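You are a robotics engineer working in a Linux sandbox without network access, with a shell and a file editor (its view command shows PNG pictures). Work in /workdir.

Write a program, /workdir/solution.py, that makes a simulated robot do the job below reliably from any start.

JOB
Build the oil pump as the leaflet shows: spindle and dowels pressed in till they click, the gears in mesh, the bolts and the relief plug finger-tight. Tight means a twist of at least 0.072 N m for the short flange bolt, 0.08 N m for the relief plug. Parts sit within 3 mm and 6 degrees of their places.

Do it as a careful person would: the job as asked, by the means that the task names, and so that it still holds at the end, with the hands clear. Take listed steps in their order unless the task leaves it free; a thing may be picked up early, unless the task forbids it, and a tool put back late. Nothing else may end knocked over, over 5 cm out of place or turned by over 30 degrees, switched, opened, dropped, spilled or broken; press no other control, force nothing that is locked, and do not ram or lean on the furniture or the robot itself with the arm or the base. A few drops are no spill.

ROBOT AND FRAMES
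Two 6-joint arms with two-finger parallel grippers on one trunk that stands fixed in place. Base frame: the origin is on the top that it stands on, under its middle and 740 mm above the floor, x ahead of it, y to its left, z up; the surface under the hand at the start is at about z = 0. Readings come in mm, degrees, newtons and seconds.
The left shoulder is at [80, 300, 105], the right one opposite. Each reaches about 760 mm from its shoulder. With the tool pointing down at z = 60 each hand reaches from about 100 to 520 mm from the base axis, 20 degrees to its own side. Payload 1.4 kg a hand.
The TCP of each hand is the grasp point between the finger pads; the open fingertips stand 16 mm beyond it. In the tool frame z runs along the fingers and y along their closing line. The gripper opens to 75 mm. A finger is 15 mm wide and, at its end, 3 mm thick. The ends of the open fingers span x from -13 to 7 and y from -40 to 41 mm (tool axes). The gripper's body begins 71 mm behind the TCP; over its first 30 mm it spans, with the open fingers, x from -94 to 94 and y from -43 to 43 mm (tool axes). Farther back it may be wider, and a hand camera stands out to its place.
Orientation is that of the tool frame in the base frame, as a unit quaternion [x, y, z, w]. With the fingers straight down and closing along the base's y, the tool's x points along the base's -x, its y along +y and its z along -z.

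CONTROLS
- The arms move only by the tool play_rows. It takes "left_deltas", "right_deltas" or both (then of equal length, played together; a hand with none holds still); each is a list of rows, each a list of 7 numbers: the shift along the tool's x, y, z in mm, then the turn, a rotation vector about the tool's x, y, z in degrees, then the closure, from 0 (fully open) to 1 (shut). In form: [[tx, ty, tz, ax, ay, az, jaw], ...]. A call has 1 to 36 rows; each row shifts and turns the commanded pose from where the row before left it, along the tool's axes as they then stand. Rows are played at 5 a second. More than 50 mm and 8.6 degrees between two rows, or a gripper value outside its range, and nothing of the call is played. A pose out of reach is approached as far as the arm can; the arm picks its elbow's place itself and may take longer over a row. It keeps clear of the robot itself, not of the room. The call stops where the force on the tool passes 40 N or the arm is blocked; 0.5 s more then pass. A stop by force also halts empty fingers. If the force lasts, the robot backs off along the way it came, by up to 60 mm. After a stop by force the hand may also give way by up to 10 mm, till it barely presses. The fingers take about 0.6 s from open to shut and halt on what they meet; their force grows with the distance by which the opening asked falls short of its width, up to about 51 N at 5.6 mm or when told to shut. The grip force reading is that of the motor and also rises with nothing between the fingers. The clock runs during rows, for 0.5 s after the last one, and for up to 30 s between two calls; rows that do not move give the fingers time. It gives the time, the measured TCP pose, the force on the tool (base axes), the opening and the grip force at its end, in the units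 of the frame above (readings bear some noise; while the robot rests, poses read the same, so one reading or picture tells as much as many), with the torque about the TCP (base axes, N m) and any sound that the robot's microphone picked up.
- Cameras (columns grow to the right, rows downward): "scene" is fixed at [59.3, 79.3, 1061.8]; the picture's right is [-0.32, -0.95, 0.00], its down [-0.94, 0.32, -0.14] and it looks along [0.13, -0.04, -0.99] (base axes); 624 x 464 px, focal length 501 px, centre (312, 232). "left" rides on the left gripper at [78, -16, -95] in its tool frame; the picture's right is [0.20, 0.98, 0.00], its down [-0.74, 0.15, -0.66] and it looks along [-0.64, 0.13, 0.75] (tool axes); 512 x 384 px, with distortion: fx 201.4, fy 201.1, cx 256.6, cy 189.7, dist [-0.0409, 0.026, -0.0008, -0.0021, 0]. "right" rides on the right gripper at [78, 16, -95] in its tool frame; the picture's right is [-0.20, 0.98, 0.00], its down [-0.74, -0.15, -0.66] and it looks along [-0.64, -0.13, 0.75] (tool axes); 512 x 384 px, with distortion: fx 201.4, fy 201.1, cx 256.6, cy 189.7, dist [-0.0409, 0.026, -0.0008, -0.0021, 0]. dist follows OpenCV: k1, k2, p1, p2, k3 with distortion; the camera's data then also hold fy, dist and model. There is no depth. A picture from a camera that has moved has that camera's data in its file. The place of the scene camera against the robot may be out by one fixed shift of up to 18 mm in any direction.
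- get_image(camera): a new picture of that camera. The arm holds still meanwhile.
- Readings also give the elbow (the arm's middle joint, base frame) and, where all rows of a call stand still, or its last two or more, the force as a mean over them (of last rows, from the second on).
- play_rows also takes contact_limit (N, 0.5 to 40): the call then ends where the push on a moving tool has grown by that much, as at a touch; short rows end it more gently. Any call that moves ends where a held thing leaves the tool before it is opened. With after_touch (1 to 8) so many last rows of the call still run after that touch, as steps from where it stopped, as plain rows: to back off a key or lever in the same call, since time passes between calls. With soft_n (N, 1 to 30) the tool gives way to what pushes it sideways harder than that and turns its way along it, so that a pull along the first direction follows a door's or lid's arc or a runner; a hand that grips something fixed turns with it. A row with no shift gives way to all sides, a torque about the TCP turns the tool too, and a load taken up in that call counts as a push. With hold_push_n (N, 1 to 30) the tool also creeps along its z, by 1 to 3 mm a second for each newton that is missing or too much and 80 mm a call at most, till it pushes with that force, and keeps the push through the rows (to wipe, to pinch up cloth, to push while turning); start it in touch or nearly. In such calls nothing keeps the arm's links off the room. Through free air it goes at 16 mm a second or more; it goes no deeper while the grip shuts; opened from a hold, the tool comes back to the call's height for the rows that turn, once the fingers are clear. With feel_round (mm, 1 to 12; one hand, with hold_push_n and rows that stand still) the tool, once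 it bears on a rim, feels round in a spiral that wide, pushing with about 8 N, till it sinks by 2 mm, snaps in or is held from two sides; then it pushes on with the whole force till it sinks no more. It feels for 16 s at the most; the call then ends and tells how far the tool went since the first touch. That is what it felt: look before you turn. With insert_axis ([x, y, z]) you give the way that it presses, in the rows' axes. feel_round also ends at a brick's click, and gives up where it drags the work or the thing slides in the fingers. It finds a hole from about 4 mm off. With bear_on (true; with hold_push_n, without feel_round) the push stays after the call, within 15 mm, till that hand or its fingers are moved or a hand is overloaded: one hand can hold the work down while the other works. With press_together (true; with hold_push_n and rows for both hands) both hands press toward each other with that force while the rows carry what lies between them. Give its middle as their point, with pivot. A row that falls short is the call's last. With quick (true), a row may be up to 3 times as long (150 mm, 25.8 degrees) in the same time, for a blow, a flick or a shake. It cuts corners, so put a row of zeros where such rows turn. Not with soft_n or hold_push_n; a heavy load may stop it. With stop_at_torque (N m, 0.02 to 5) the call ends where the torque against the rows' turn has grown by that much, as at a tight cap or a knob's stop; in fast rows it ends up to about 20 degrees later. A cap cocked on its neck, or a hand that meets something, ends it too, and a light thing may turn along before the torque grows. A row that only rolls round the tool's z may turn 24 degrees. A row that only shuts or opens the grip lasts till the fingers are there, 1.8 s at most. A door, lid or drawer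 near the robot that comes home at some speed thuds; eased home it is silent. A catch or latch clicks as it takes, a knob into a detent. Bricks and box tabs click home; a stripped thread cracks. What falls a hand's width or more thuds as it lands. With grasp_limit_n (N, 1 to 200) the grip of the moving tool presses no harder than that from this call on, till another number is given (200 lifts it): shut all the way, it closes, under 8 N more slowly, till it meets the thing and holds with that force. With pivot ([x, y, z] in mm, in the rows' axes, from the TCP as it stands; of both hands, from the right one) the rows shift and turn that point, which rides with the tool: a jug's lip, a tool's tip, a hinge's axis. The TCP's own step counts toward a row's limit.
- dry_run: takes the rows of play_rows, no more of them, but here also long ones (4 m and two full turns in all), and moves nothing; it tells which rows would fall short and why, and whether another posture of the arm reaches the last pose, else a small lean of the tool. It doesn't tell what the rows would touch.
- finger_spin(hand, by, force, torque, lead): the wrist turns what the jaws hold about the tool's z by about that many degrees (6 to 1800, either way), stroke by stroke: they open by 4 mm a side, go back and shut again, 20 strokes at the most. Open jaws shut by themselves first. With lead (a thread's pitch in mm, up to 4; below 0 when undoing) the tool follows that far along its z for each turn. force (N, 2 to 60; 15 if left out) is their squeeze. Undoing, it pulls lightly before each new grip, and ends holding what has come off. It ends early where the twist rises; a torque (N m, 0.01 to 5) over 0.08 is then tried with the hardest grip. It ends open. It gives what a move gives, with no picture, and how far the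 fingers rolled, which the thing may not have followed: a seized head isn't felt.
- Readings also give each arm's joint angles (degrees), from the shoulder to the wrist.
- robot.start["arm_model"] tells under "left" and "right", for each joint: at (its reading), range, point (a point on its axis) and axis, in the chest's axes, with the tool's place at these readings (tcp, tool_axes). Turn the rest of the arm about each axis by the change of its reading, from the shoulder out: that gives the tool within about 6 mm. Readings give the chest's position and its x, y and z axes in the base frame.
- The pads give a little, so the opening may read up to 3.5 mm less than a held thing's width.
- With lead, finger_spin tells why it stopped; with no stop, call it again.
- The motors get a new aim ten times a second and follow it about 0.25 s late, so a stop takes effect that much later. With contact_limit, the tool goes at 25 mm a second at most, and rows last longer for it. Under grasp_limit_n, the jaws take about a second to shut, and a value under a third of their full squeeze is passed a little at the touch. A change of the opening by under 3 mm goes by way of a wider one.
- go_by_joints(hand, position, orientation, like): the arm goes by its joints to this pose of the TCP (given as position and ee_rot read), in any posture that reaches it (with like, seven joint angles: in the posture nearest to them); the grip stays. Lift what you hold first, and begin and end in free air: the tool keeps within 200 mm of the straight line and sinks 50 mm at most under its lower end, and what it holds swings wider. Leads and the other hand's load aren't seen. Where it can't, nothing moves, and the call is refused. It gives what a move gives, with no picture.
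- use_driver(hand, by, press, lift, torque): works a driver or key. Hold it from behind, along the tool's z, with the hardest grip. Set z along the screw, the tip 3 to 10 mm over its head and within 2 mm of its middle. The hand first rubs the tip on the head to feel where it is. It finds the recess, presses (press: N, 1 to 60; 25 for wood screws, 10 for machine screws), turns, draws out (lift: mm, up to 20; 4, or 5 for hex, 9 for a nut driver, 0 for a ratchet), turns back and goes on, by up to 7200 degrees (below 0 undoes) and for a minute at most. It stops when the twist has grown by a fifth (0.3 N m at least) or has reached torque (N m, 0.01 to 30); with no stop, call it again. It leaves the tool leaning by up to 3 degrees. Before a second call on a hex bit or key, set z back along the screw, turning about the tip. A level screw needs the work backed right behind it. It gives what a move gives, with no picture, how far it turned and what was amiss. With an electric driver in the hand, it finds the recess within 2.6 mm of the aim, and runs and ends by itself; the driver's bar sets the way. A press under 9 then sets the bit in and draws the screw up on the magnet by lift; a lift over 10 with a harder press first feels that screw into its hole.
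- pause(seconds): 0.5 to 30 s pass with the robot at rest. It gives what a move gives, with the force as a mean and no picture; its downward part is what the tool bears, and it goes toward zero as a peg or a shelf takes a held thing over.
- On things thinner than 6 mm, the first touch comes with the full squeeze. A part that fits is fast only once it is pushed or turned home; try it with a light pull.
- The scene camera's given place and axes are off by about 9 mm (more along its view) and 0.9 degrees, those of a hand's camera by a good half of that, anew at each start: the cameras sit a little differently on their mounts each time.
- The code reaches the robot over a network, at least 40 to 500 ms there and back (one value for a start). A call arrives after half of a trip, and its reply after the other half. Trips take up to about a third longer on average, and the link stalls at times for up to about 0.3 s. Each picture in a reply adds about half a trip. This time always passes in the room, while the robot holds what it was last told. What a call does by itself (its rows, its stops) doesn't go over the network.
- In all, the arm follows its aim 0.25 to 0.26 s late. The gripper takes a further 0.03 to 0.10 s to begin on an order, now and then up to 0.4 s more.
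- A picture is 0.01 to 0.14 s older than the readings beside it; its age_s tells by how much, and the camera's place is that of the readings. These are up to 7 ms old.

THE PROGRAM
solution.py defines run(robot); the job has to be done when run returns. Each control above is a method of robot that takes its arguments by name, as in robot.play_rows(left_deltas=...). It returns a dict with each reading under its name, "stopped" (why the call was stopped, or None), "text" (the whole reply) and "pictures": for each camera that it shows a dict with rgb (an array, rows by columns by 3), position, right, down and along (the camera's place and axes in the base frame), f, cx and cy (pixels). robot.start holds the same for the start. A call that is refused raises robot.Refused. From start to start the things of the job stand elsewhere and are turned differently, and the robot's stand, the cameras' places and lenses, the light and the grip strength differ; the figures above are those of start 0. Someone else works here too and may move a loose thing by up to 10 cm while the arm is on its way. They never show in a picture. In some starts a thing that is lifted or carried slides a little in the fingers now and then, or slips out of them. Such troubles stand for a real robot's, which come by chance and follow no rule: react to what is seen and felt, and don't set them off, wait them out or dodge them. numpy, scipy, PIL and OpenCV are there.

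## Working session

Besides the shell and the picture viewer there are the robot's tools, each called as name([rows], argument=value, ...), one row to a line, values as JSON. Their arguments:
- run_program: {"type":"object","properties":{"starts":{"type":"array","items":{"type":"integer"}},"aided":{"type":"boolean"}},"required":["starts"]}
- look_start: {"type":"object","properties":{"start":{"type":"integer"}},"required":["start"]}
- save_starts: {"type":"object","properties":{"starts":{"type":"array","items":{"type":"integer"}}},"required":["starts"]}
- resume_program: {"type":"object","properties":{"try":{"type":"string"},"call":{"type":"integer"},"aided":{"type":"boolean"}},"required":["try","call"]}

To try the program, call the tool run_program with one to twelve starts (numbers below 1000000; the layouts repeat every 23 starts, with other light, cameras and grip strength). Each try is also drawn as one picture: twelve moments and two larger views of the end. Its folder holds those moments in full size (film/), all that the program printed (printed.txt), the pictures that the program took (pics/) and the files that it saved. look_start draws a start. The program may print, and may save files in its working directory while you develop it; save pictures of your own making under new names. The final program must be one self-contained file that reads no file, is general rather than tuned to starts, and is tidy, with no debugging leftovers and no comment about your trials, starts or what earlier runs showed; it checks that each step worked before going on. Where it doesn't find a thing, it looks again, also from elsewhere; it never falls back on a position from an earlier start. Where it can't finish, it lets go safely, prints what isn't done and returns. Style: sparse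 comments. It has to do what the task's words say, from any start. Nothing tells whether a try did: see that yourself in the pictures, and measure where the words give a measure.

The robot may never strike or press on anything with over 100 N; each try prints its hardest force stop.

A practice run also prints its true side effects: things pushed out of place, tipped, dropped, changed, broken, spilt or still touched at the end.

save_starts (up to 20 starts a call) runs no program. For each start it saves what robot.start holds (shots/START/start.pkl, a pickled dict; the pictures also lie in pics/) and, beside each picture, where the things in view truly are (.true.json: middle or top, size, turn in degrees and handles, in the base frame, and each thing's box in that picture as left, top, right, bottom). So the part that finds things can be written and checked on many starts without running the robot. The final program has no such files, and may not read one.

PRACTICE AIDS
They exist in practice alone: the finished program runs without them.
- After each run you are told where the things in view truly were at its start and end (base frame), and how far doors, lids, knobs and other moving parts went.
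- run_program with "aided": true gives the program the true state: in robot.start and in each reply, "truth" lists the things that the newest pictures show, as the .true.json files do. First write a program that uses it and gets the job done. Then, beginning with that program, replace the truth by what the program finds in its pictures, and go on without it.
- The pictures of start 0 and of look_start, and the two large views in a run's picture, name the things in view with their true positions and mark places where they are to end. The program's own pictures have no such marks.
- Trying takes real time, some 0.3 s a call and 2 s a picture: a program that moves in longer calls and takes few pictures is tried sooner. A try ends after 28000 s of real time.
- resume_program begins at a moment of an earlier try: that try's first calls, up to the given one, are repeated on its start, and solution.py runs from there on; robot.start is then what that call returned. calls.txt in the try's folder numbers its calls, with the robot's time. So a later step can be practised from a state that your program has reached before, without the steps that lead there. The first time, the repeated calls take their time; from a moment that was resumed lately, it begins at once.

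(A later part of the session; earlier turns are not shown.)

```bash
cd /workdir; sed -n '/THINGS/,$p' runs/021_start0/out.txt | head -60 | cut -c1-400
```

```text
THINGS pump body<283.1 45.1 0.0 y55.7 t0.0> cover<400.2 -126.0 0.0 y-35.3 t0.0> bolt holder<271.7 -189.8 0.0 y-90.4 t0.0> parts holder<279.2 281.2 0.0 y-90.2 t0.0> drive gear<118.4 111.7 0.0 y14.0 t0.0> idler gear<408.3 69.5 0.0 y30.8 t0.0> relief plug<290.0 -66.9 0.0 y20.3 t0.0> bolt<108.6 -103.2 0.0 y30.5 t0.0> plunger<303.7 165.8 0.0 y7.2 t0.0> bolt<174.4 -60.6 0.0 y19.5 t0.0> bolt<424.5 -42.6 
=== STEP 0 dowel call 34
> fit dowel 0
> pick_up dowel
 . choose_grasp dowel [dowel<422.4 274.4 0.0 y2.7 t0.0> dowel<216.5 381.7 0.0 y20.2 t0.0>] -> [[9.33 left <218.1 380.5 31.0 y-39.8 t0.0> <-2.0 0.0 31.0 y-60.0 t0.0>] ] (0.4s)
  35 86s L7 tip 213.7 381.0 76.4 y-40 miss -2.8 -0.8 0.4 F 2 -0 0 M0.05 w49.6/0 
  36 PIC left 
 . locate  dowel<216.5 381.7 0.0 y20.2 t0.0> -> <215.0 382.3 0.0 y19.7 t0.0> (0.1s)
 . choose_grasp dowel [dowel<215.0 382.3 0.0 y19.7 t0.0>] -> [[8.03 left <216.5 381.0 31.0 y-40.3 t0.0> <-2.0 0.0 31.0 y-60.0 t0.0>] ] (0.2s)
  37 89s L9 tip 214.6 383.1 75.5 y-40 miss -0.5 0.7 -0.5 F 1 1 0 M-0.02 w29.6/0 
  38 93s L13 tip 215.0 381.7 15.7 y-40 miss -0.0 -0.7 0.7 F 0 0 -1 M0.01 w29.6/0 
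  39 94s L1 tip 214.9 381.8 15.6 y-40 miss -0.2 -0.5 0.6 F 1 1 -0 M-0.02 w8.4/51 dowel(207,381 z0..23 y-27 t1)
  40 96s L8 tip 213.5 382.0 90.1 y-40 miss -1.4 0.2 -1.6 F -0 -0 -1 M-0.02 w8.4/52 dowel(205,381 z75..98 y-27 t0)
 . pick_up dowel -> left (0.8s)
  41 100s L12 tip 243.9 83.0 90.1 y-124 miss -1.0 1.0 -1.5 F -2 0 0 M-0.08 w8.4/51 dowel(236,84 z74..97 y-111 t1)
  42 PIC left 
 . locate hold(-2.2 0.0 31.6 s-0.0 y-59.9) pump body<283.1 45.1 0.0 y55.7 t0.0> -> <283.8 43.8 0.5 y55.7 t0.0> (0.2s)
 . measure_load hold(-2.2 0.0 31.6 s-0.0 y-59.9) -> hold(-2.4 0.1 31.3 s0.2 y-59.9) (0.2s)
  43 102s L4 tip 259.1 6.5 91.8 y-124 miss 0.6 -0.1 0.5 F 0 0 0 M-0.04 w8.4/51 dowel(251,8 z77..100 y-110 t1)
  44 104s L9 tip 258.6 7.0 90.7 y-124 miss 0.0 0.4 -0.6 F 0 1 -0 M0.01 w8.4/51 dowel(250,8 z76..99 y-111 t1)
  45 106s L5 tip 258.4 7.3 59.9 y-124 miss -0.1 0.7 2.5 F -0 -0 -0 M0.02 w8.4/51 dowel(250,9 z45..68 y-111 t1)
  46 PIC left 
 . locate hold(-2.4 0.1 31.3 s0.2 y-59.9) pump body<283.8 43.8 0.0 y55.7 t0.0> -> None (0.3s)
! fit dowel 0 TROUBLE the pump body isn't where it was
PRINT dowel: the pump body isn't where it was
  47 109s L5 tip 257.3 9.4 88.3 y-124 miss -1.1 2.1 -3.0 F -0 -0 -1 M0.01 w8.4/51 dowel(248,10 z73..97 y-111 t1)
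> fit dowel 1
  48 110s L4 tip 247.3 82.3 90.5 y-124 miss 1.8 1.8 -0.8 F 1 -1 -0 M0.03 w8.4/51 dowel(238,83 z76..99 y-111 t1)
  49 PIC left 
 . locate hold(-2.4 0.1 31.3 s0.2 y-59.9) pump body<283.8 43.8 0.0 y55.7 t0.0> -> <284.4 44.7 0.3 y55.8 t0.0> (0.2s)
 . measure_load hold(-2.4 0.1 31.3 s0.2 y-59.9) -> hold(-2.4 0.2 31.2 s0.4 y-59.9) (0.2s)
  50 113s L4 tip 259.7 9.3 90.4 y-124 miss 0.4 1.9 -0.9 F 0 1 -1 M-0.02 w8.4/51 dowel(251,11 z76..99 y-111 t1)
  51 115s L9 tip 259.0 8.4 90.0 y-124 miss -0.3 1.0 -1.3 F -1 1 -1 M-0.02 w8.4/51 dowel(251,10 z75..98 y-111 t1)
  52 117s L5 tip 259.4 7.8 57.8 y-124 miss 0.0 0.4 0.6 F 1 0 0 M-0.02 w8.4/50 dowel(251,9 z43..67 y-111 t1)
  53 PIC left 
 . locate hold(-2.4 0.2 31.2 s0.4 y-59.9) pump body<284.5 44.7 0.0 y55.8 t0.0> -> None (0.2s)
! fit dowel 1 TROUBLE the pump body isn't where it was
PRINT dowel: the pump body isn't where it was
  54 119s L5 tip 259.2 8.7 88.4 y-124 miss -0.2 0.9 -2.9 F -1 0 -0 M-0.05 w8.4/51 dowel(250,10 z74..97 y-111 t1)
> fit dowel 2
  55 121s L4 tip 247.2 81.3 91.7 y-124 miss 0.9 0.0 0.5 F 0 -1 -0 M0.01 w8.4/51 dowel(238,82 z77..100 y-111 t1)
  56 PIC left 
 . locate hold(-2.4 0.2 31.2 s0.4 y-59.9) pump body<284.5 44.7 0.0 y55.8 t0.0> -> <284.6 44.6 0.3 y55.9 t0.0> (0.1s)
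 . measure_load hold(-2.4 0.2 31.2 s0.4 y-59.9) -> hold(-2.3 0.3 31.2 s0.6 y-59.9) (0.2s)
  57 123s L4 tip 261.9 9.3 91.7 y-124 miss 2.2 2.0 0.5 F -0 1 -0 M0.01 w8.4/51 dowel(254,11 z77..100 y-110 t1)
  58 126s L9 tip 259.5 8.5 89.9 y-124 miss -0.1 1.1 -1.3 F 1 0 -0 M0.05 w8.4/51 
  59 127s L5 tip 259.2 8.1 56.9 y-124 miss -0.5 0.7 -0.2 F 0 -0 -0 M-0.04 w8.4/51 dowel(251,10 z42..66 y-111 t1)
  60 PIC left 
 . locate hold(-2.3 0.3 31.2 s0.6 y-59.9) pump body<284.7 44.7 0.0 y55.9 t0.0> -> None (0.4s)
! fit dowel 2 TROUBLE the pump body isn't where it was
PRINT dowel: the pump body isn't where it was
  61 130s L6 tip 259.4 9.5 87.6 y-124 miss 0.2 1.4 -3.6 F 0 -1 -0 M0.00 w8.4/51 dowel(250,10 z73..96 y-111 t1)
> fit dowel 3
> set_down left dowel
  62 134s L16 tip 129.5 1.7 90.9 y120 miss -0.1 1.5 -0.3 F 0 -0 -0 M0.01 w8.4/52 dowel(121,3 z75..98 y134 t1)
  63 PIC left 
 . measure_load hold(-2.3 0.3 31.2 s0.6 y-59.9) -> hold(-2.3 0.3 31.2 s0.2 y-59.9) (0.2s)
  64 138s L13 tip 129.0 1.2 25.1 y120 miss -0.6 1.0 -1.1 F -0 1 0 M0.02 w8.4/51 dowel(121,3 z9..32 y133 t1)
  65 139s L3 tip 129.4 0.6 20.7 y120 miss -0.1 0.4 0.5 F 0 -1 -0 M-0.04 w8.4/51 dowel(121,3 z5..28 y133 t1)
  66 141s L4 tip 129.9 0.3 15.8 y120 miss 0.4 0.1 2.1 F -1 0 1 M0.04 w8.4/51 dowel(121,3 z0..23 y133 t1)
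```

```bash
cd /workdir; sed -n '/THINGS/,$p' runs/021_start6/out.txt | head -32 | cut -c1-300
```

```text
THINGS pump body<153.9 -68.6 0.0 y-109.3 t0.0> cover<393.0 -288.6 0.0 y102.8 t0.0> bolt holder<260.0 -287.4 0.0 y-89.8 t0.0> parts holder<263.2 183.0 0.0 y-89.7 t0.0> idler gear<368.4 137.7 0.0 y27.0 t0.0> drive gear<283.0 305.4 0.0 y-0.8 t0.0> bolt<331.5 49.9 0.0 y8.9 t0.0> plunger<413.3 50.7 0.0 y
=== STEP 0 dowel call 34
> fit dowel 0
> pick_up dowel
 . choose_grasp dowel [dowel<59.2 171.4 0.0 y24.9 t0.0> dowel<393.4 194.0 0.0 y17.4 t0.0>] -> [[8.24 left <61.2 171.2 31.0 y-5.1 t0.0> <-2.0 0.0 31.0 y-30.0 t0.0>] ] (0.4s)
  35 90s L36 tip 113.1 179.9 97.3 y62 miss 53.8 8.6 21.3 F 1 -1 1 M-0.01 w50.2/0 
  36 92s L10 tip 59.3 171.4 77.0 y-5 miss 0.0 0.0 1.0 F 0 0 0 M0.00 w50.2/0 
  37 PIC left 
 . locate  dowel<59.2 171.4 0.0 y24.9 t0.0> -> <60.7 171.2 0.0 y29.8 t0.0> (0.1s)
 . choose_grasp dowel [dowel<60.7 171.2 0.0 y29.8 t0.0>] -> [[8.18 left <62.7 171.2 31.0 y-0.2 t0.0> <-2.0 0.0 31.0 y-30.0 t0.0>] ] (0.3s)
  38 96s L9 tip 59.5 171.1 76.1 y-0 miss -1.2 -0.1 0.1 F 1 -0 -0 M0.00 w30.4/0 
  39 96s L13 tip 59.7 171.1 56.7 y-0 miss -1.0 -0.1 41.7 F -1 -1 1 M-0.01 w30.4/0 ## None ["left hand out of reach, approached as far as the arm can: row 2 (row 2: the arm would meet the robot's body; short by 4.0 mm and 0.0 degrees)"] 
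  40 97s L11 tip 59.8 171.1 56.7 y-0 miss -0.9 -0.0 41.7 F -0 -1 -0 M-0.02 w30.4/0 ## None ["left hand out of reach, approached as far as the arm can: row 1 (row 1: the arm would meet the robot's body; short by 14.0 mm and 0.0 degrees)"] 
  41 98s L11 tip 59.8 171.1 56.7 y-0 miss -0.9 -0.0 41.7 F 1 -0 -0 M0.02 w30.4/0 ## None ["left hand out of reach, approached as far as the arm can: row 1 (row 1: the arm would meet the robot's body; short by 14.0 mm and 0.0 degrees)"] 
  42 99s L11 tip 59.8 171.1 56.7 y-0 miss -0.9 -0.0 41.7 F 1 0 -0 M0.00 w30.4/0 ## None ["left hand out of reach, approached as far as the arm can: row 1 (row 1: the arm would meet the robot's body; short by 14.0 mm and 0.0 degrees)"] 
  43 100s L11 tip 59.8 171.2 56.7 y-0 miss -0.9 0.0 41.7 F 0 -0 0 M0.00 w30.4/0 ## None ["left hand out of reach, approached as far as the arm can: row 1 (row 1: the arm would meet the robot's body; short by 14.0 mm and 0.0 degrees)"] 
! pick_up dowel TROUBLE the left hand doesn't get to its place
! fit dowel 0 TROUBLE the left hand doesn't get to its place
PRINT dowel: the left hand doesn't get to its place
  44 101s L5 tip 59.5 171.1 74.0 y-0 miss -0.3 -0.1 -2.0 F -0 0 -0 M0.00 w30.4/0 
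> fit dowel 1
> pick_up dowel
 . choose_grasp dowel [dowel<60.7 171.2 0.0 y29.8 t0.0> dowel<393.4 194.0 0.0 y17.4 t0.0>] -> [[8.02 left <62.7 171.2 31.0 y-0.2 t0.0> <-2.0 0.0 31.0 y-30.0 t0.0>] ] (0.4s)
  45 103s L3 tip 61.0 171.6 75.3 y-0 miss 0.3 0.5 -0.7 F 0 0 -2 M0.00 w50.2/0 
  46 PIC left 
 . locate  dowel<60.7 171.2 0.0 y29.8 t0.0> -> <61.1 171.3 0.0 y34.3 t0.0> (0.0s)
 . choose_grasp dowel [dowel<61.1 171.3 0.0 y34.3 t0.0>] -> [[8.17 left <63.1 171.4 31.0 y4.3 t0.0> <-2.0 0.0 31.0 y-30.0 t0.0>] ] (0.2s)
  47 106s L9 tip 61.5 171.6 75.2 y4 miss 0.5 0.3 -0.8 F 0 -0 1 M0.02 w30.4/0 
  48 107s L13 tip 61.9 172.7 58.0 y4 miss 0.9 1.4 43.0 F -0 -0 0 M-0.03 w30.4/0 ## None ["left hand out of reach, approached as far as the arm can: row 2 (row 2: the arm would meet the robot's body; short by 6.0 mm and 0.0 degrees)"] 
  49 108s L12 tip 62.0 172.8 58.0 y4 miss 1.0 1.5 43.0 F -0 -1 0 M-0.03 w30.4/0 ## None ["left hand out of reach, approached as far as the arm can: row 1 (row 1: the arm would meet the robot's body; short by 10.0 mm and 0.0 degrees)"] 
  50 109s L12 tip 62.0 172.8 58.0 y4 miss 1.0 1.5 43.0 F -0 -1 1 M0.02 w30.4/0 ## None ["left hand out of reach, approached as far as the arm can: row 1 (row 1: the arm would meet the robot's body; short by 10.0 mm and 0.0 degrees)"] 
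  51 110s L12 tip 62.0 172.8 58.0 y4 miss 1.0 1.5 43.0 F 1 -1 0 M-0.02 w30.4/0 ## None ["left hand out of reach, approached as far as the arm can: row 1 (row 1: the arm would meet the robot's body; short by 11.0 mm and 0.0 degrees)"] 
```

```bash
cd /workdir; sed -n '/STEP 0/,/STEP 6/p' runs/021_start1/out.txt | grep -v choose_grasp | cut -c1-200 | sed -n 1,215p
```

```text
=== STEP 0 dowel call 34
> fit dowel 0
> pick_up dowel
  35 94s R35 tip 108.3 1.5 76.3 y-89 miss -0.4 -0.7 0.3 F 0 0 -1 M0.00 w49.6/0 
  36 PIC right 
 . locate  dowel<108.7 2.1 0.0 y16.1 t0.0> -> <112.4 5.2 0.0 y17.2 t0.0> (0.1s)
  37 98s R9 tip 112.7 5.5 74.9 y-88 miss 0.3 0.3 -1.1 F 1 1 -1 M-0.01 w29.6/0 
  38 101s R13 tip 113.0 5.0 14.8 y-88 miss 0.6 -0.1 -0.2 F 0 -1 1 M-0.01 w29.6/0 
  39 102s R1 tip 112.9 4.9 14.8 y-88 miss 0.5 -0.2 -0.2 F -1 1 0 M0.02 w8.5/53 dowel(117,-1 z0..23 y102 t0)
  40 104s R8 tip 113.1 4.9 84.8 y-88 miss 0.2 -0.0 -6.1 F 0 -0 -1 M0.00 w8.5/52 dowel(117,-1 z70..93 y102 t0)
 . pick_up dowel -> right (1.2s)
  41 108s R10 tip 218.9 -100.0 89.1 y-27 miss 1.2 2.4 -1.7 F -0 0 0 M-0.01 w8.5/53 dowel(224,-105 z76..99 y163 t1)
  42 PIC right 
 . locate hold(-2.3 0.0 30.8 s-0.1 y-104.9) pump body<211.3 -132.6 0.0 y177.6 t0.0> -> <213.5 -132.0 0.3 y177.2 t0.0> (0.2s)
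 . measure_load hold(-2.3 0.0 30.8 s-0.1 y-104.9) -> hold(-1.7 -0.2 30.7 s0.9 y-104.9) (0.2s)
  43 110s R4 tip 260.1 -132.8 88.8 y-28 miss 2.2 1.4 -1.9 F -0 0 -0 M0.00 w8.5/53 dowel(265,-138 z76..99 y162 t1)
  44 113s R9 tip 258.1 -134.0 90.4 y-28 miss 0.1 0.3 -0.3 F -0 0 -0 M0.01 w8.5/53 dowel(264,-139 z78..101 y162 t2)
  45 114s R5 tip 258.3 -133.6 57.1 y-28 miss 0.4 0.6 0.4 F -0 -1 0 M0.01 w8.5/52 dowel(264,-139 z45..68 y162 t2)
  46 PIC right 
 . locate hold(-1.7 -0.2 30.7 s0.9 y-104.9) pump body<213.6 -132.0 0.0 y177.2 t0.0> -> <212.0 -131.8 0.2 y177.5 t0.0> (0.2s)
  47 118s R9 tip 256.5 -133.2 52.3 y-27 miss 0.1 0.7 -0.5 F 0 -0 -0 M0.02 w8.5/53 dowel(262,-138 z40..63 y163 t2)
  48 120s R9 tip 255.1 -135.0 51.3 y-27 miss -1.3 -1.1 -1.5 F -1 1 -0 M0.00 w8.5/52 dowel(261,-140 z39..62 y162 t2)
  49 122s R9 tip 257.2 -133.9 52.2 y-27 miss 0.8 0.1 -0.6 F -0 0 -1 M-0.03 w8.5/53 dowel(263,-139 z40..63 y163 t2)
  50 125s R9 tip 257.0 -132.8 52.7 y-28 miss 0.6 1.1 -0.1 F 0 -0 -0 M0.03 w8.5/53 dowel(263,-139 z40..63 y162 t2)
  51 128s R9 tip 256.4 -134.3 52.1 y-28 miss -0.1 -0.4 -0.7 F 0 0 -1 M0.01 w8.5/53 dowel(262,-139 z40..63 y162 t2)
  52 129s R4 tip 257.5 -133.7 45.8 y-27 miss 1.1 0.2 3.0 F -2 0 2 M-0.05 w8.5/53 dowel(263,-138 z34..57 y163 t1)
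  53 130s R3 tip 256.2 -133.8 43.7 y-27 miss 2.9 2.0 5.4 F -0 1 2 M-0.01 w8.5/53 body(198,-135 z0..50 y177 t0) dowel(262,-138 z31..54 y163 t2)
  54 132s R4 tip 255.9 -133.4 40.1 y-27 miss 5.7 4.3 11.4 F 0 0 6 M0.02 w8.5/53 dowel(262,-138 z28..51 y163 t2)
  55 134s R4 tip 255.5 -133.1 34.9 y-27 miss 8.6 6.8 17.0 F -1 -1 11 M-0.05 w8.5/53 ## None ['heard: snap'] dowel(262,-138 z23..46 y163 t2)
 . press_in 34 -> None (0.0s)
  56 135s R2 tip 255.5 -133.0 35.9 y-27 miss -0.0 0.1 1.0 F 0 -1 -4 M0.05 w8.5/53 dowel(262,-138 z23..46 y163 t1)
  57 136s R1 tip 255.7 -132.8 35.9 y-27 miss 0.2 0.3 1.0 F -1 -0 -1 M0.01 w17.7/0 
  58 138s R7 tip 254.9 -133.1 75.2 y-27 miss -0.7 -0.3 -0.8 F 0 -0 1 M0.02 w17.7/0 
> confirm right dowel
=== STEP 1 dowel call 58
> fit dowel 0
> pick_up dowel
  59 145s R23 tip 84.1 71.7 79.1 y-175 miss 0.2 -3.2 3.1 F -0 0 -1 M-0.02 w49.6/0 
  60 PIC right 
 . locate  dowel<83.9 74.9 0.0 y-10.6 t0.0> -> <88.9 76.8 0.0 y-9.0 t0.0> (0.1s)
  61 149s R9 tip 87.6 76.7 77.8 y-174 miss -1.4 -0.1 1.8 F -0 0 0 M-0.01 w29.6/0 
  62 152s R13 tip 88.2 76.9 15.6 y-174 miss -0.7 0.1 0.6 F -0 -0 0 M-0.02 w29.6/0 
  63 153s R1 tip 88.1 76.7 15.8 y-174 miss -0.8 -0.0 0.8 F 0 -0 0 M-0.01 w8.5/53 
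  64 156s R8 tip 87.8 77.1 89.5 y-174 miss -0.4 0.4 -2.3 F -0 -1 -0 M-0.01 w8.5/53 dowel(92,73 z74..97 y-162 t0)
 . pick_up dowel -> right (2.5s)
  65 159s R11 tip 189.4 -173.2 94.8 y173 miss -2.6 -0.1 3.0 F -0 1 1 M0.03 w8.5/53 dowel(194,-177 z81..104 y-175 t0)
  66 PIC right 
 . locate hold(-2.8 0.0 31.8 s0.0 y-164.9) pump body<212.2 -131.9 0.0 y177.5 t0.0> -> <213.1 -132.2 -0.2 y177.7 t0.0> (0.2s)
 . measure_load hold(-2.8 0.0 31.8 s0.0 y-164.9) -> hold(-2.8 -0.1 31.5 s0.5 y-164.9) (0.2s)
  67 162s R4 tip 165.2 -131.2 91.2 y173 miss -2.4 -0.9 -0.2 F -0 -1 -0 M0.01 w8.5/52 dowel(169,-136 z77..100 y-175 t0)
  68 164s R9 tip 166.8 -130.9 90.9 y173 miss -0.8 -0.6 -0.6 F 0 -0 1 M0.00 w8.5/53 dowel(171,-135 z77..100 y-175 t1)
  69 166s R5 tip 165.4 -130.9 56.9 y173 miss -2.2 -0.6 -0.6 F 1 -1 2 M-0.01 w8.5/53 dowel(170,-135 z43..66 y-175 t1)
  70 PIC right dowel(170,-135 z43..66 y-175 t1)
 . locate hold(-2.8 -0.1 31.5 s0.5 y-164.9) pump body<213.0 -132.3 0.0 y177.7 t0.0> -> <212.8 -132.2 -0.3 y177.6 t0.0> (0.2s)
  71 169s R9 tip 167.1 -130.5 53.0 y173 miss -0.4 -0.4 -0.2 F -1 0 -0 M0.05 w8.5/53 dowel(171,-134 z39..62 y-175 t1)
  72 172s R9 tip 166.8 -130.8 53.5 y173 miss -0.6 -0.7 0.3 F 1 1 0 M0.01 w8.5/53 dowel(171,-135 z39..62 y-176 t0)
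  73 174s R9 tip 167.8 -129.7 53.6 y173 miss 0.4 0.4 0.4 F -0 -0 -0 M-0.01 w8.5/52 dowel(172,-134 z40..63 y-176 t0)
  74 177s R9 tip 167.4 -130.5 53.9 y173 miss -0.1 -0.4 0.7 F -0 0 -1 M-0.01 w8.5/53 dowel(171,-134 z40..63 y-175 t1)
  75 178s R4 tip 168.6 -130.0 46.3 y173 miss 1.1 0.1 3.1 F 0 -1 1 M-0.01 w8.5/53 dowel(173,-134 z32..56 y-175 t1)
  76 180s R3 tip 168.3 -129.8 44.8 y173 miss 0.9 2.3 5.2 F 0 1 3 M0.01 w8.5/53 dowel(173,-134 z31..54 y-175 t1)
  77 181s R4 tip 168.4 -130.4 41.8 y173 miss 1.3 3.9 10.3 F 0 0 7 M-0.01 w8.5/53 dowel(173,-134 z28..51 y-175 t1)
  78 183s R4 tip 168.3 -130.4 36.4 y173 miss 1.4 6.1 14.3 F -0 -1 11 M0.00 w8.5/52 ## None ['heard: snap'] dowel(173,-134 z23..46 y-176 t1)
 . press_in 34 -> None (0.0s)
  79 184s R2 tip 168.3 -130.1 37.3 y173 miss -0.1 0.3 0.9 F -1 0 -1 M0.01 w8.5/53 
  80 185s R1 tip 168.5 -129.9 37.6 y173 miss 0.1 0.5 1.2 F 0 -0 -0 M-0.01 w17.7/0 
  81 187s R6 tip 168.5 -130.3 75.1 y173 miss 0.1 -0.4 -0.9 F 0 -1 -0 M0.03 w17.7/0 
> confirm right dowel
=== STEP 2 spindle call 81
> fit spindle 0
> pick_up spindle
  82 192s R23 tip 174.8 -478.9 153.8 y0 miss 1.1 1.5 -1.0 F 1 0 -1 M-0.02 w17.7/0 
  83 200s L36 tip 293.7 227.0 76.9 y62 miss 1.8 0.9 0.9 F -0 0 -0 M0.01 w49.6/0 
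  84 201s L2 tip 293.8 227.2 76.9 y62 miss 1.9 1.1 0.9 F 0 1 -0 M-0.03 w49.6/0 
  85 PIC left 
 . locate  spindle<292.0 226.1 0.0 y1.8 t0.0> -> <292.6 224.9 0.0 y9.6 t0.0> (0.0s)
  86 204s L9 tip 292.2 225.3 76.0 y70 miss -0.4 0.3 -0.0 F -0 0 -1 M0.00 w31.6/0 
  87 208s L12 tip 291.7 226.3 28.4 y70 miss -0.9 1.3 -0.6 F -1 -0 -0 M-0.02 w31.6/0 
  88 210s L9 tip 293.6 225.1 28.9 y70 miss 1.0 0.2 -0.1 F -0 0 -0 M0.02 w31.6/0 
  89 213s L9 tip 293.4 225.6 28.9 y70 miss 0.8 0.7 -0.1 F -0 0 0 M0.00 w31.6/0 
  90 215s L9 tip 292.7 224.3 29.1 y70 miss 0.1 -0.7 0.1 F -0 -0 0 M0.00 w31.6/0 
  91 216s L1 tip 292.5 224.2 29.1 y70 miss -0.1 -0.8 0.1 F 0 -0 1 M0.02 w10.5/53 spindle(301,221 z0..40 y-18 t1)
  92 219s L8 tip 291.8 223.9 102.9 y69 miss -0.7 -0.2 -2.2 F 0 0 -0 M-0.02 w10.5/54 spindle(301,221 z74..114 y-18 t1)
 . pick_up spindle -> left (0.6s)
  93 223s L14 tip 200.5 -174.8 105.0 y8 miss -2.3 1.4 -0.4 F -1 1 -1 M-0.02 w10.5/53 spindle(204,-180 z75..117 y-81 t9)
  94 PIC left 
 . locate hold(-1.3 0.0 45.1 s-0.0 y60.0) pump body<212.5 -132.2 0.0 y177.6 t0.0> -> <214.6 -131.8 -0.0 y178.0 t0.0> (0.3s)
 . measure_load hold(-1.3 0.0 45.1 s-0.0 y60.0) -> hold(-1.3 0.3 44.7 s0.5 y60.0) (0.2s)
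  95 225s L4 tip 228.5 -130.5 100.8 y8 miss -1.7 1.7 -3.9 F 1 -2 0 M0.02 w10.5/53 spindle(233,-135 z71..113 y-80 t6)
  96 228s L9 tip 229.1 -131.3 101.0 y8 miss -1.0 1.0 -3.6 F 0 -1 0 M-0.01 w10.5/52 spindle(234,-136 z72..113 y-80 t6)
  97 230s L9 tip 229.7 -132.5 105.4 y8 miss -0.4 -0.3 0.8 F -1 -0 -1 M-0.01 w10.5/52 spindle(234,-137 z76..117 y-80 t6)
  98 232s L7 tip 230.1 -133.5 55.4 y8 miss -0.1 -1.3 4.7 F -0 1 -0 M-0.04 w10.5/53 spindle(233,-137 z27..67 y-80 t1)
  99 PIC left 
 . locate hold(-1.3 0.3 44.7 s0.5 y60.0) pump body<214.6 -131.8 0.0 y178.0 t0.0> -> <215.2 -132.0 0.0 y178.2 t0.0> (0.2s)
  100 236s L9 tip 231.4 -133.0 48.8 y8 miss 0.7 -0.7 2.1 F 0 -1 0 M0.01 w10.5/53 spindle(235,-136 z20..60 y-80 t1)
  101 238s L9 tip 230.6 -133.3 47.1 y8 miss -0.1 -0.9 0.4 F 0 -0 -1 M0.01 w10.5/52 spindle(234,-137 z18..58 y-80 t1)
  102 241s L9 tip 231.6 -133.4 47.9 y8 miss 0.9 -1.1 1.2 F -0 -0 -2 M0.01 w10.5/54 spindle(235,-137 z19..59 y-80 t1)
  103 243s L9 tip 230.7 -132.0 45.6 y8 miss -0.0 0.3 -1.1 F 0 -0 0 M-0.03 w10.5/53 spindle(235,-135 z17..57 y-80 t1)
  104 246s L9 tip 229.4 -132.6 46.4 y8 miss -1.3 -0.2 -0.3 F 0 -1 0 M-0.04 w10.5/53 spindle(233,-136 z17..58 y-80 t1)
  105 247s L4 tip 230.4 -132.9 39.6 y8 miss -0.3 -0.6 2.9 F -0 -2 2 M0.00 w10.5/53 spindle(233,-136 z11..51 y-80 t1) dowel(173,-134 z23..46 y-175 t1)
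  106 249s L4 tip 230.0 -132.4 38.6 y8 miss 1.3 -2.7 10.3 F -1 3 1 M0.03 w10.5/52 
  107 250s L5 tip 229.8 -132.8 36.1 y8 miss 3.1 -6.0 20.0 F -1 -0 5 M0.01 w10.5/53 spindle(233,-136 z8..48 y-80 t1)
  108 252s L5 tip 229.5 -132.4 33.9 y8 miss 5.0 -8.8 31.3 F 1 -1 9 M0.01 w10.5/53 spindle(233,-136 z6..47 y-80 t1)
  109 254s L5 tip 229.4 -132.4 29.4 y8 miss 7.3 -12.4 40.0 F -2 1 12 M0.02 w10.5/53 ## None ['heard: snap'] spindle(233,-136 z3..43 y-80 t1)
 . press_in 14 -> None (0.1s)
  110 255s L2 tip 230.1 -132.6 31.5 y8 miss 0.7 -0.1 2.1 F -1 1 -1 M0.02 w10.5/53 
  111 256s L1 tip 230.0 -132.7 31.6 y8 miss 0.6 -0.2 2.2 F -0 1 -0 M0.00 w20.4/0 
  112 258s L6 tip 230.1 -132.0 81.2 y8 miss 0.1 0.7 5.2 F -1 3 -0 M0.00 w20.4/0 
> confirm left spindle
=== STEP 3 idler gear call 112
> fit idler gear 0
> pick_up idler gear
  113 262s L14 tip 184.2 267.2 75.5 y76 miss 2.9 2.3 -0.5 F -0 -0 0 M0.00 w57.5/0 
  114 PIC left 
 . locate  idler gear<181.2 264.9 0.0 y6.5 t0.0> -> <181.7 264.6 0.0 y7.3 t0.0> (0.1s)
  115 265s L9 tip 182.5 265.4 76.4 y77 miss 0.8 0.8 0.4 F 1 0 -0 M0.01 w57.5/0 
  116 268s L13 tip 182.5 264.1 12.6 y77 miss 0.9 -0.5 0.6 F -1 -1 1 M-0.01 w57.5/0 
  117 271s L9 tip 182.2 264.3 11.2 y77 miss 0.6 -0.3 -0.8 F -0 -1 0 M0.03 w57.5/0 
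  118 273s L1 tip 182.0 264.1 11.4 y77 miss 0.3 -0.4 -0.6 F 1 0 0 M0.00 w36.4/52 idler(192,261 z0..20 y46 t0)
  119 275s L8 tip 181.1 265.0 85.0 y78 miss -0.8 0.9 -2.4 F -1 -0 -2 M0.01 w36.4/53 idler(192,261 z73..94 y45 t0)
 . pick_up idler gear -> left (0.5s)
  120 278s L12 tip 181.9 -42.2 85.9 y-1 miss 1.0 3.6 -1.4 F -0 -0 -1 M0.03 w36.4/53 idler(185,-45 z75..95 y-33 t0)
  121 PIC left 
 . locate hold(-1.6 0.0 27.4 s-0.1 y70.1) pump body<215.2 -131.9 0.0 y178.2 t0.0> -> <213.8 -132.7 0.1 y178.2 t0.0> (0.2s)
 . measure_load hold(-1.6 0.0 27.4 s-0.1 y70.1) -> hold(-3.7 0.6 26.8 s1.1 y71.1) (0.3s)
  122 281s L5 tip 234.3 -132.1 84.3 y-1 miss 2.5 0.6 -2.5 F -0 1 -1 M-0.01 w36.4/53 idler(236,-137 z73..94 y-33 t2)
  123 284s L9 tip 231.4 -131.2 84.5 y-1 miss -0.4 1.4 -2.3 F -0 1 -2 M0.00 w36.4/53 idler(234,-136 z73..94 y-32 t2)
  124 286s L9 tip 231.6 -132.5 87.1 y-1 miss -0.1 0.2 0.3 F 1 1 -2 M0.02 w36.4/52 idler(234,-137 z75..97 y-33 t2)
  125 288s L5 tip 231.3 -131.2 64.9 y-1 miss -0.4 1.5 3.1 F -0 -1 -0 M0.02 w36.4/53 idler(233,-136 z54..74 y-33 t1)
  126 PIC left 
 . locate hold(-3.7 0.6 26.8 s1.1 y71.1) pump body<213.8 -132.7 0.0 y178.2 t0.0> -> <214.8 -132.2 0.2 y178.2 t0.0> (0.2s)
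  127 291s L9 tip 233.3 -131.9 59.8 y-1 miss 0.6 0.2 1.8 F -1 1 -1 M-0.01 w36.4/52 idler(235,-137 z49..70 y-33 t1)
  128 294s L9 tip 231.6 -132.6 58.0 y-1 miss -1.1 -0.5 0.0 F -1 1 -1 M-0.01 w36.4/53 idler(234,-137 z47..68 y-33 t1)
  129 296s L9 tip 232.6 -131.5 59.0 y-1 miss -0.0 0.6 1.0 F 0 1 -0 M-0.01 w36.4/52 idler(234,-136 z48..69 y-33 t1)
  130 299s L9 tip 232.6 -132.2 53.7 y-1 miss -0.0 -0.1 -4.2 F 1 -0 -1 M-0.02 w36.4/52 idler(234,-136 z42..63 y-33 t1)
  131 301s L9 tip 232.7 -131.7 61.1 y-1 miss 0.0 0.4 3.1 F 0 1 -1 M-0.02 w36.4/53 idler(235,-136 z50..71 y-33 t1)
! fit idler gear 0 TROUBLE the left hand doesn't get to its place
PRINT idler gear: the left hand doesn't get to its place
  132 303s L5 tip 232.0 -129.7 83.6 y-1 miss -0.7 2.0 -3.4 F 0 1 -1 M0.04 w36.4/53 idler(234,-134 z72..93 y-33 t1)
> fit idler gear 1
  133 305s L5 tip 184.6 -43.6 85.9 y-1 miss 1.8 1.8 -0.9 F 2 -3 -1 M0.00 w36.4/53 idler(189,-47 z74..95 y-32 t1)
  134 PIC left 
 . locate hold(-3.7 0.6 26.8 s1.1 y71.1) pump body<214.9 -132.2 0.0 y178.2 t0.0> -> <213.5 -132.9 0.2 y178.0 t0.0> (0.2s)
 . measure_load hold(-3.7 0.6 26.8 s1.1 y71.1) -> hold(-3.7 0.8 26.9 s1.5 y71.1) (0.3s)
  135 308s L5 tip 230.0 -132.0 86.6 y-1 miss -1.5 0.8 -0.3 F 0 1 -1 M0.01 w36.4/53 idler(231,-137 z75..97 y-33 t3)
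  136 310s L9 tip 231.1 -133.7 86.7 y-1 miss -0.4 -0.9 -0.2 F 1 1 -0 M0.02 w36.4/53 idler(233,-138 z75..97 y-33 t2)
  137 312s L5 tip 231.3 -132.5 64.2 y-1 miss -0.2 0.3 2.4 F 0 -1 -2 M-0.03 w36.4/53 idler(233,-137 z53..74 y-33 t2)
  138 PIC left 
 . locate hold(-3.7 0.8 26.9 s1.5 y71.1) pump body<213.5 -133.0 0.0 y178.0 t0.0> -> <215.2 -131.9 0.1 y178.3 t0.0> (0.3s)
  139 315s L9 tip 232.3 -132.2 57.4 y-1 miss -0.9 -0.5 -0.5 F 0 0 -1 M-0.02 w36.4/53 idler(234,-136 z46..67 y-32 t2)
  140 318s L9 tip 233.4 -132.7 56.9 y-1 miss 0.2 -1.1 -1.0 F -1 2 -1 M0.03 w36.4/52 idler(236,-137 z45..67 y-32 t2)
  141 320s L9 tip 233.4 -129.9 57.7 y-0 miss 0.2 1.8 -0.3 F -0 2 -2 M-0.04 w36.4/53 idler(236,-134 z46..68 y-32 t2)
  142 323s L9 tip 232.8 -132.2 58.4 y-1 miss -0.4 -0.5 0.5 F 0 -2 -0 M0.02 w36.4/53 idler(235,-136 z47..68 y-32 t2)
  143 325s L9 tip 233.0 -130.5 58.7 y-1 miss -0.2 1.2 0.7 F 0 0 -1 M0.06 w36.4/53 idler(234,-135 z47..68 y-33 t2)
  144 327s L4 tip 233.0 -132.3 50.0 y-1 miss -0.2 -0.6 1.3 F 0 -1 -1 M-0.06 w36.4/53 idler(234,-137 z39..60 y-33 t2)
  145 328s L4 tip 232.0 -132.6 40.8 y-1 miss -1.3 -0.9 0.8 F -1 -1 0 M-0.01 w36.4/53 idler(234,-137 z29..51 y-33 t2)
  146 330s L4 tip 231.5 -133.1 34.7 y-1 miss -1.7 -1.4 2.7 F -1 0 0 M0.01 w36.4/52 idler(234,-137 z23..45 y-32 t2)
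 . slide_in 25 0 -> None (0.0s)
  147 331s L2 tip 231.1 -133.3 35.5 y-1 miss -0.4 -0.2 0.9 F 0 2 -1 M-0.02 w36.4/53 idler(234,-137 z24..46 y-32 t2) spindle(233,-137 z3..43 y-80 t1)
  148 332s L1 tip 231.6 -134.4 35.1 y-1 miss 0.1 -1.3 0.4 F 0 -0 -1 M0.00 w45.6/0 idler(234,-137 z14..34 y-33 t0)
  149 334s L6 tip 232.8 -136.6 81.2 y-1 miss 1.2 -2.2 5.2 F 0 2 0 M-0.01 w45.6/0 
> confirm left idler gear
  150 PIC left 
 . locate  pump body<215.3 -131.9 0.0 y178.3 t0.0> -> <213.7 -132.1 -0.2 y178.1 t0.0> (0.3s)
 . read_idler  -> True (0.0s)
 . shows_fitted  idler gear -> True (0.3s)
=== STEP 4 drive gear call 150
> fit drive gear 0
> pick_up drive gear
  151 343s L36 tip 221.0 440.3 163.8 y-59 miss 77.5 -41.1 7.6 F 0 -0 -1 M-0.03 w45.6/0 
  152 345s L9 tip 143.8 480.6 154.0 y-0 miss 0.3 -0.8 -2.2 F 0 1 1 M-0.02 w45.6/0 
  153 353s R36 tip 321.9 -162.2 85.1 y-65 miss 10.1 -50.0 9.1 F -2 -0 -2 M-0.04 w49.6/0 
  154 355s R5 tip 312.8 -111.8 76.8 y-41 miss 1.0 0.4 0.8 F -0 -0 1 M0.01 w49.6/0 
  155 PIC right 
 . locate  drive gear<311.8 -112.2 0.0 y4.4 t0.0> -> <312.9 -112.0 0.0 y5.0 t0.0> (0.2s)
  156 358s R9 tip 313.0 -111.2 76.2 y-40 miss 0.1 0.8 0.2 F 1 1 -0 M-0.01 w33.7/0 
  157 361s R11 tip 313.3 -110.8 43.3 y-40 miss 0.4 1.3 1.3 F -0 -0 -0 M-0.02 w33.7/0 
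  158 364s R9 tip 311.9 -113.4 41.4 y-40 miss -1.1 -1.4 -0.6 F -0 0 -1 M-0.01 w33.7/0 
  159 366s R9 tip 312.8 -111.8 41.3 y-40 miss -0.1 0.2 -0.7 F -1 -0 -1 M-0.03 w33.7/0 
  160 368s R1 tip 313.0 -111.4 42.1 y-40 miss 0.1 0.6 0.1 F -1 0 0 M-0.01 w10.9/53 drive(318,-117 z0..57 y124 t1)
  161 370s R8 tip 313.4 -112.8 112.7 y-40 miss 0.4 -1.4 -5.4 F 0 0 -2 M0.02 w10.9/53 drive(318,-118 z70..127 y124 t2)
 . pick_up drive gear -> right (0.9s)
  162 375s R19 tip 222.1 -4.4 117.0 y-177 miss 1.3 -0.9 -1.1 F -0 -1 -1 M-0.02 w10.9/54 drive(226,-10 z75..131 y-13 t0)
  163 PIC right drive(226,-9 z74..131 y-13 t0)
 . locate hold(-1.6 0.0 58.1 s0.2 y-45.1) pump body<213.9 -132.1 0.0 y178.1 t0.0> -> <213.7 -131.8 -0.3 y177.6 t0.0> (0.3s)
 . measure_load hold(-1.6 0.0 58.1 s0.2 y-45.1) -> hold(-1.6 -0.0 58.3 s-1.2 y-45.4) (0.3s)
 . read_idler hold(-1.6 0.0 58.1 s0.2 y-45.1) -> True (0.0s)
  164 378s R6 tip 201.5 -130.1 117.6 y-178 miss 2.5 0.8 -0.7 F -1 0 -1 M-0.01 w10.9/53 drive(204,-135 z75..133 y-13 t2)
  165 380s R9 tip 200.3 -131.4 117.7 y-178 miss 1.3 -0.5 -0.6 F 1 1 0 M0.02 w10.9/53 drive(203,-136 z76..133 y-13 t1)
  166 382s R6 tip 199.5 -131.6 72.0 y-178 miss 0.6 -0.7 -2.0 F -0 -0 -1 M0.01 w10.9/53 drive(203,-136 z30..88 y-14 t1)
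  167 PIC right 
 . locate hold(-1.6 -0.0 58.3 s-1.2 y-45.4) pump body<213.6 -131.7 0.0 y177.6 t0.0> -> <212.8 -131.8 -0.1 y177.7 t0.0> (0.3s)
  168 386s R9 tip 199.3 -130.5 67.6 y-178 miss 1.3 0.6 -2.3 F -0 0 -2 M-0.01 w10.9/53 drive(203,-135 z26..83 y-13 t1)
  169 388s R9 tip 197.1 -132.0 70.0 y-178 miss -1.0 -0.9 0.1 F 0 -0 -2 M-0.03 w10.9/53 drive(201,-137 z28..86 y-13 t2)
  170 391s R9 tip 198.4 -131.8 70.0 y-178 miss 0.4 -0.7 0.1 F -0 0 -2 M-0.01 w10.9/52 drive(202,-136 z28..86 y-13 t2)
  171 393s R9 tip 197.3 -130.6 70.0 y-178 miss -0.7 0.5 0.0 F 0 -0 -1 M0.03 w10.9/52 drive(201,-135 z28..86 y-14 t1)
  172 396s R9 tip 197.8 -131.8 69.4 y-178 miss -0.3 -0.7 -0.6 F -0 -1 -2 M0.04 w10.9/53 drive(201,-136 z27..85 y-13 t2)
  173 398s R5 tip 199.2 -130.8 61.2 y-178 miss 1.1 0.3 1.8 F -0 0 -1 M0.01 w10.9/53 drive(202,-135 z19..77 y-13 t1)
  174 399s R4 tip 199.3 -130.7 52.6 y-178 miss 1.3 0.4 1.4 F -0 0 -1 M0.00 w10.9/53 drive(202,-135 z11..68 y-13 t1)
  175 401s R4 tip 198.9 -130.6 45.5 y-178 miss 0.9 0.5 2.9 F 1 -0 1 M-0.05 w10.9/53 drive(202,-135 z3..61 y-13 t1)
 . slide_in 4 0.06 -> None (0.0s)
  176 402s R2 tip 199.3 -131.2 45.7 y-178 miss 0.4 -0.6 0.2 F -1 -0 -1 M0.01 w10.9/54 
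  177 403s R1 tip 198.7 -130.6 46.2 y-178 miss -0.2 0.1 0.7 F 0 -0 -1 M0.01 w21.8/0 drive(202,-135 z4..60 y-13 t0)
  178 405s R5 tip 198.5 -130.7 76.8 y-178 miss -0.2 -0.1 0.8 F 1 -0 0 M0.03 w21.8/0 
> confirm right drive gear
=== STEP 5 cover call 178
> fit cover 0
> pick_up cover
  179 408s R12 tip 382.4 -403.3 75.4 y151 miss 0.5 0.4 -0.6 F -0 1 0 M-0.01 w75.1/0 
  180 PIC right 
 . locate  cover<381.8 -403.7 0.0 y151.3 t0.0> -> <381.8 -403.2 -0.2 y151.3 t0.0> (0.2s)
  181 411s R9 tip 382.6 -402.6 75.4 y152 miss 0.8 0.5 -0.6 F 1 -1 1 M-0.01 w75.1/0 
  182 415s R14 tip 381.6 -400.8 1.3 y151 miss -0.2 2.4 -0.7 F 0 1 -0 M-0.01 w75.1/0 
  183 417s R9 tip 382.4 -404.1 1.0 y151 miss 0.6 -0.9 -1.0 F 1 -0 -1 M0.03 w75.1/0 
  184 420s R9 tip 381.7 -403.7 2.5 y152 miss -0.1 -0.5 0.5 F -1 -0 1 M0.02 w75.1/0 
  185 421s R1 tip 382.1 -403.9 2.8 y152 miss 0.3 -0.7 0.8 F -1 -0 -1 M-0.01 w57.8/53 cover(385,-409 z0..15 y151 t0)
```

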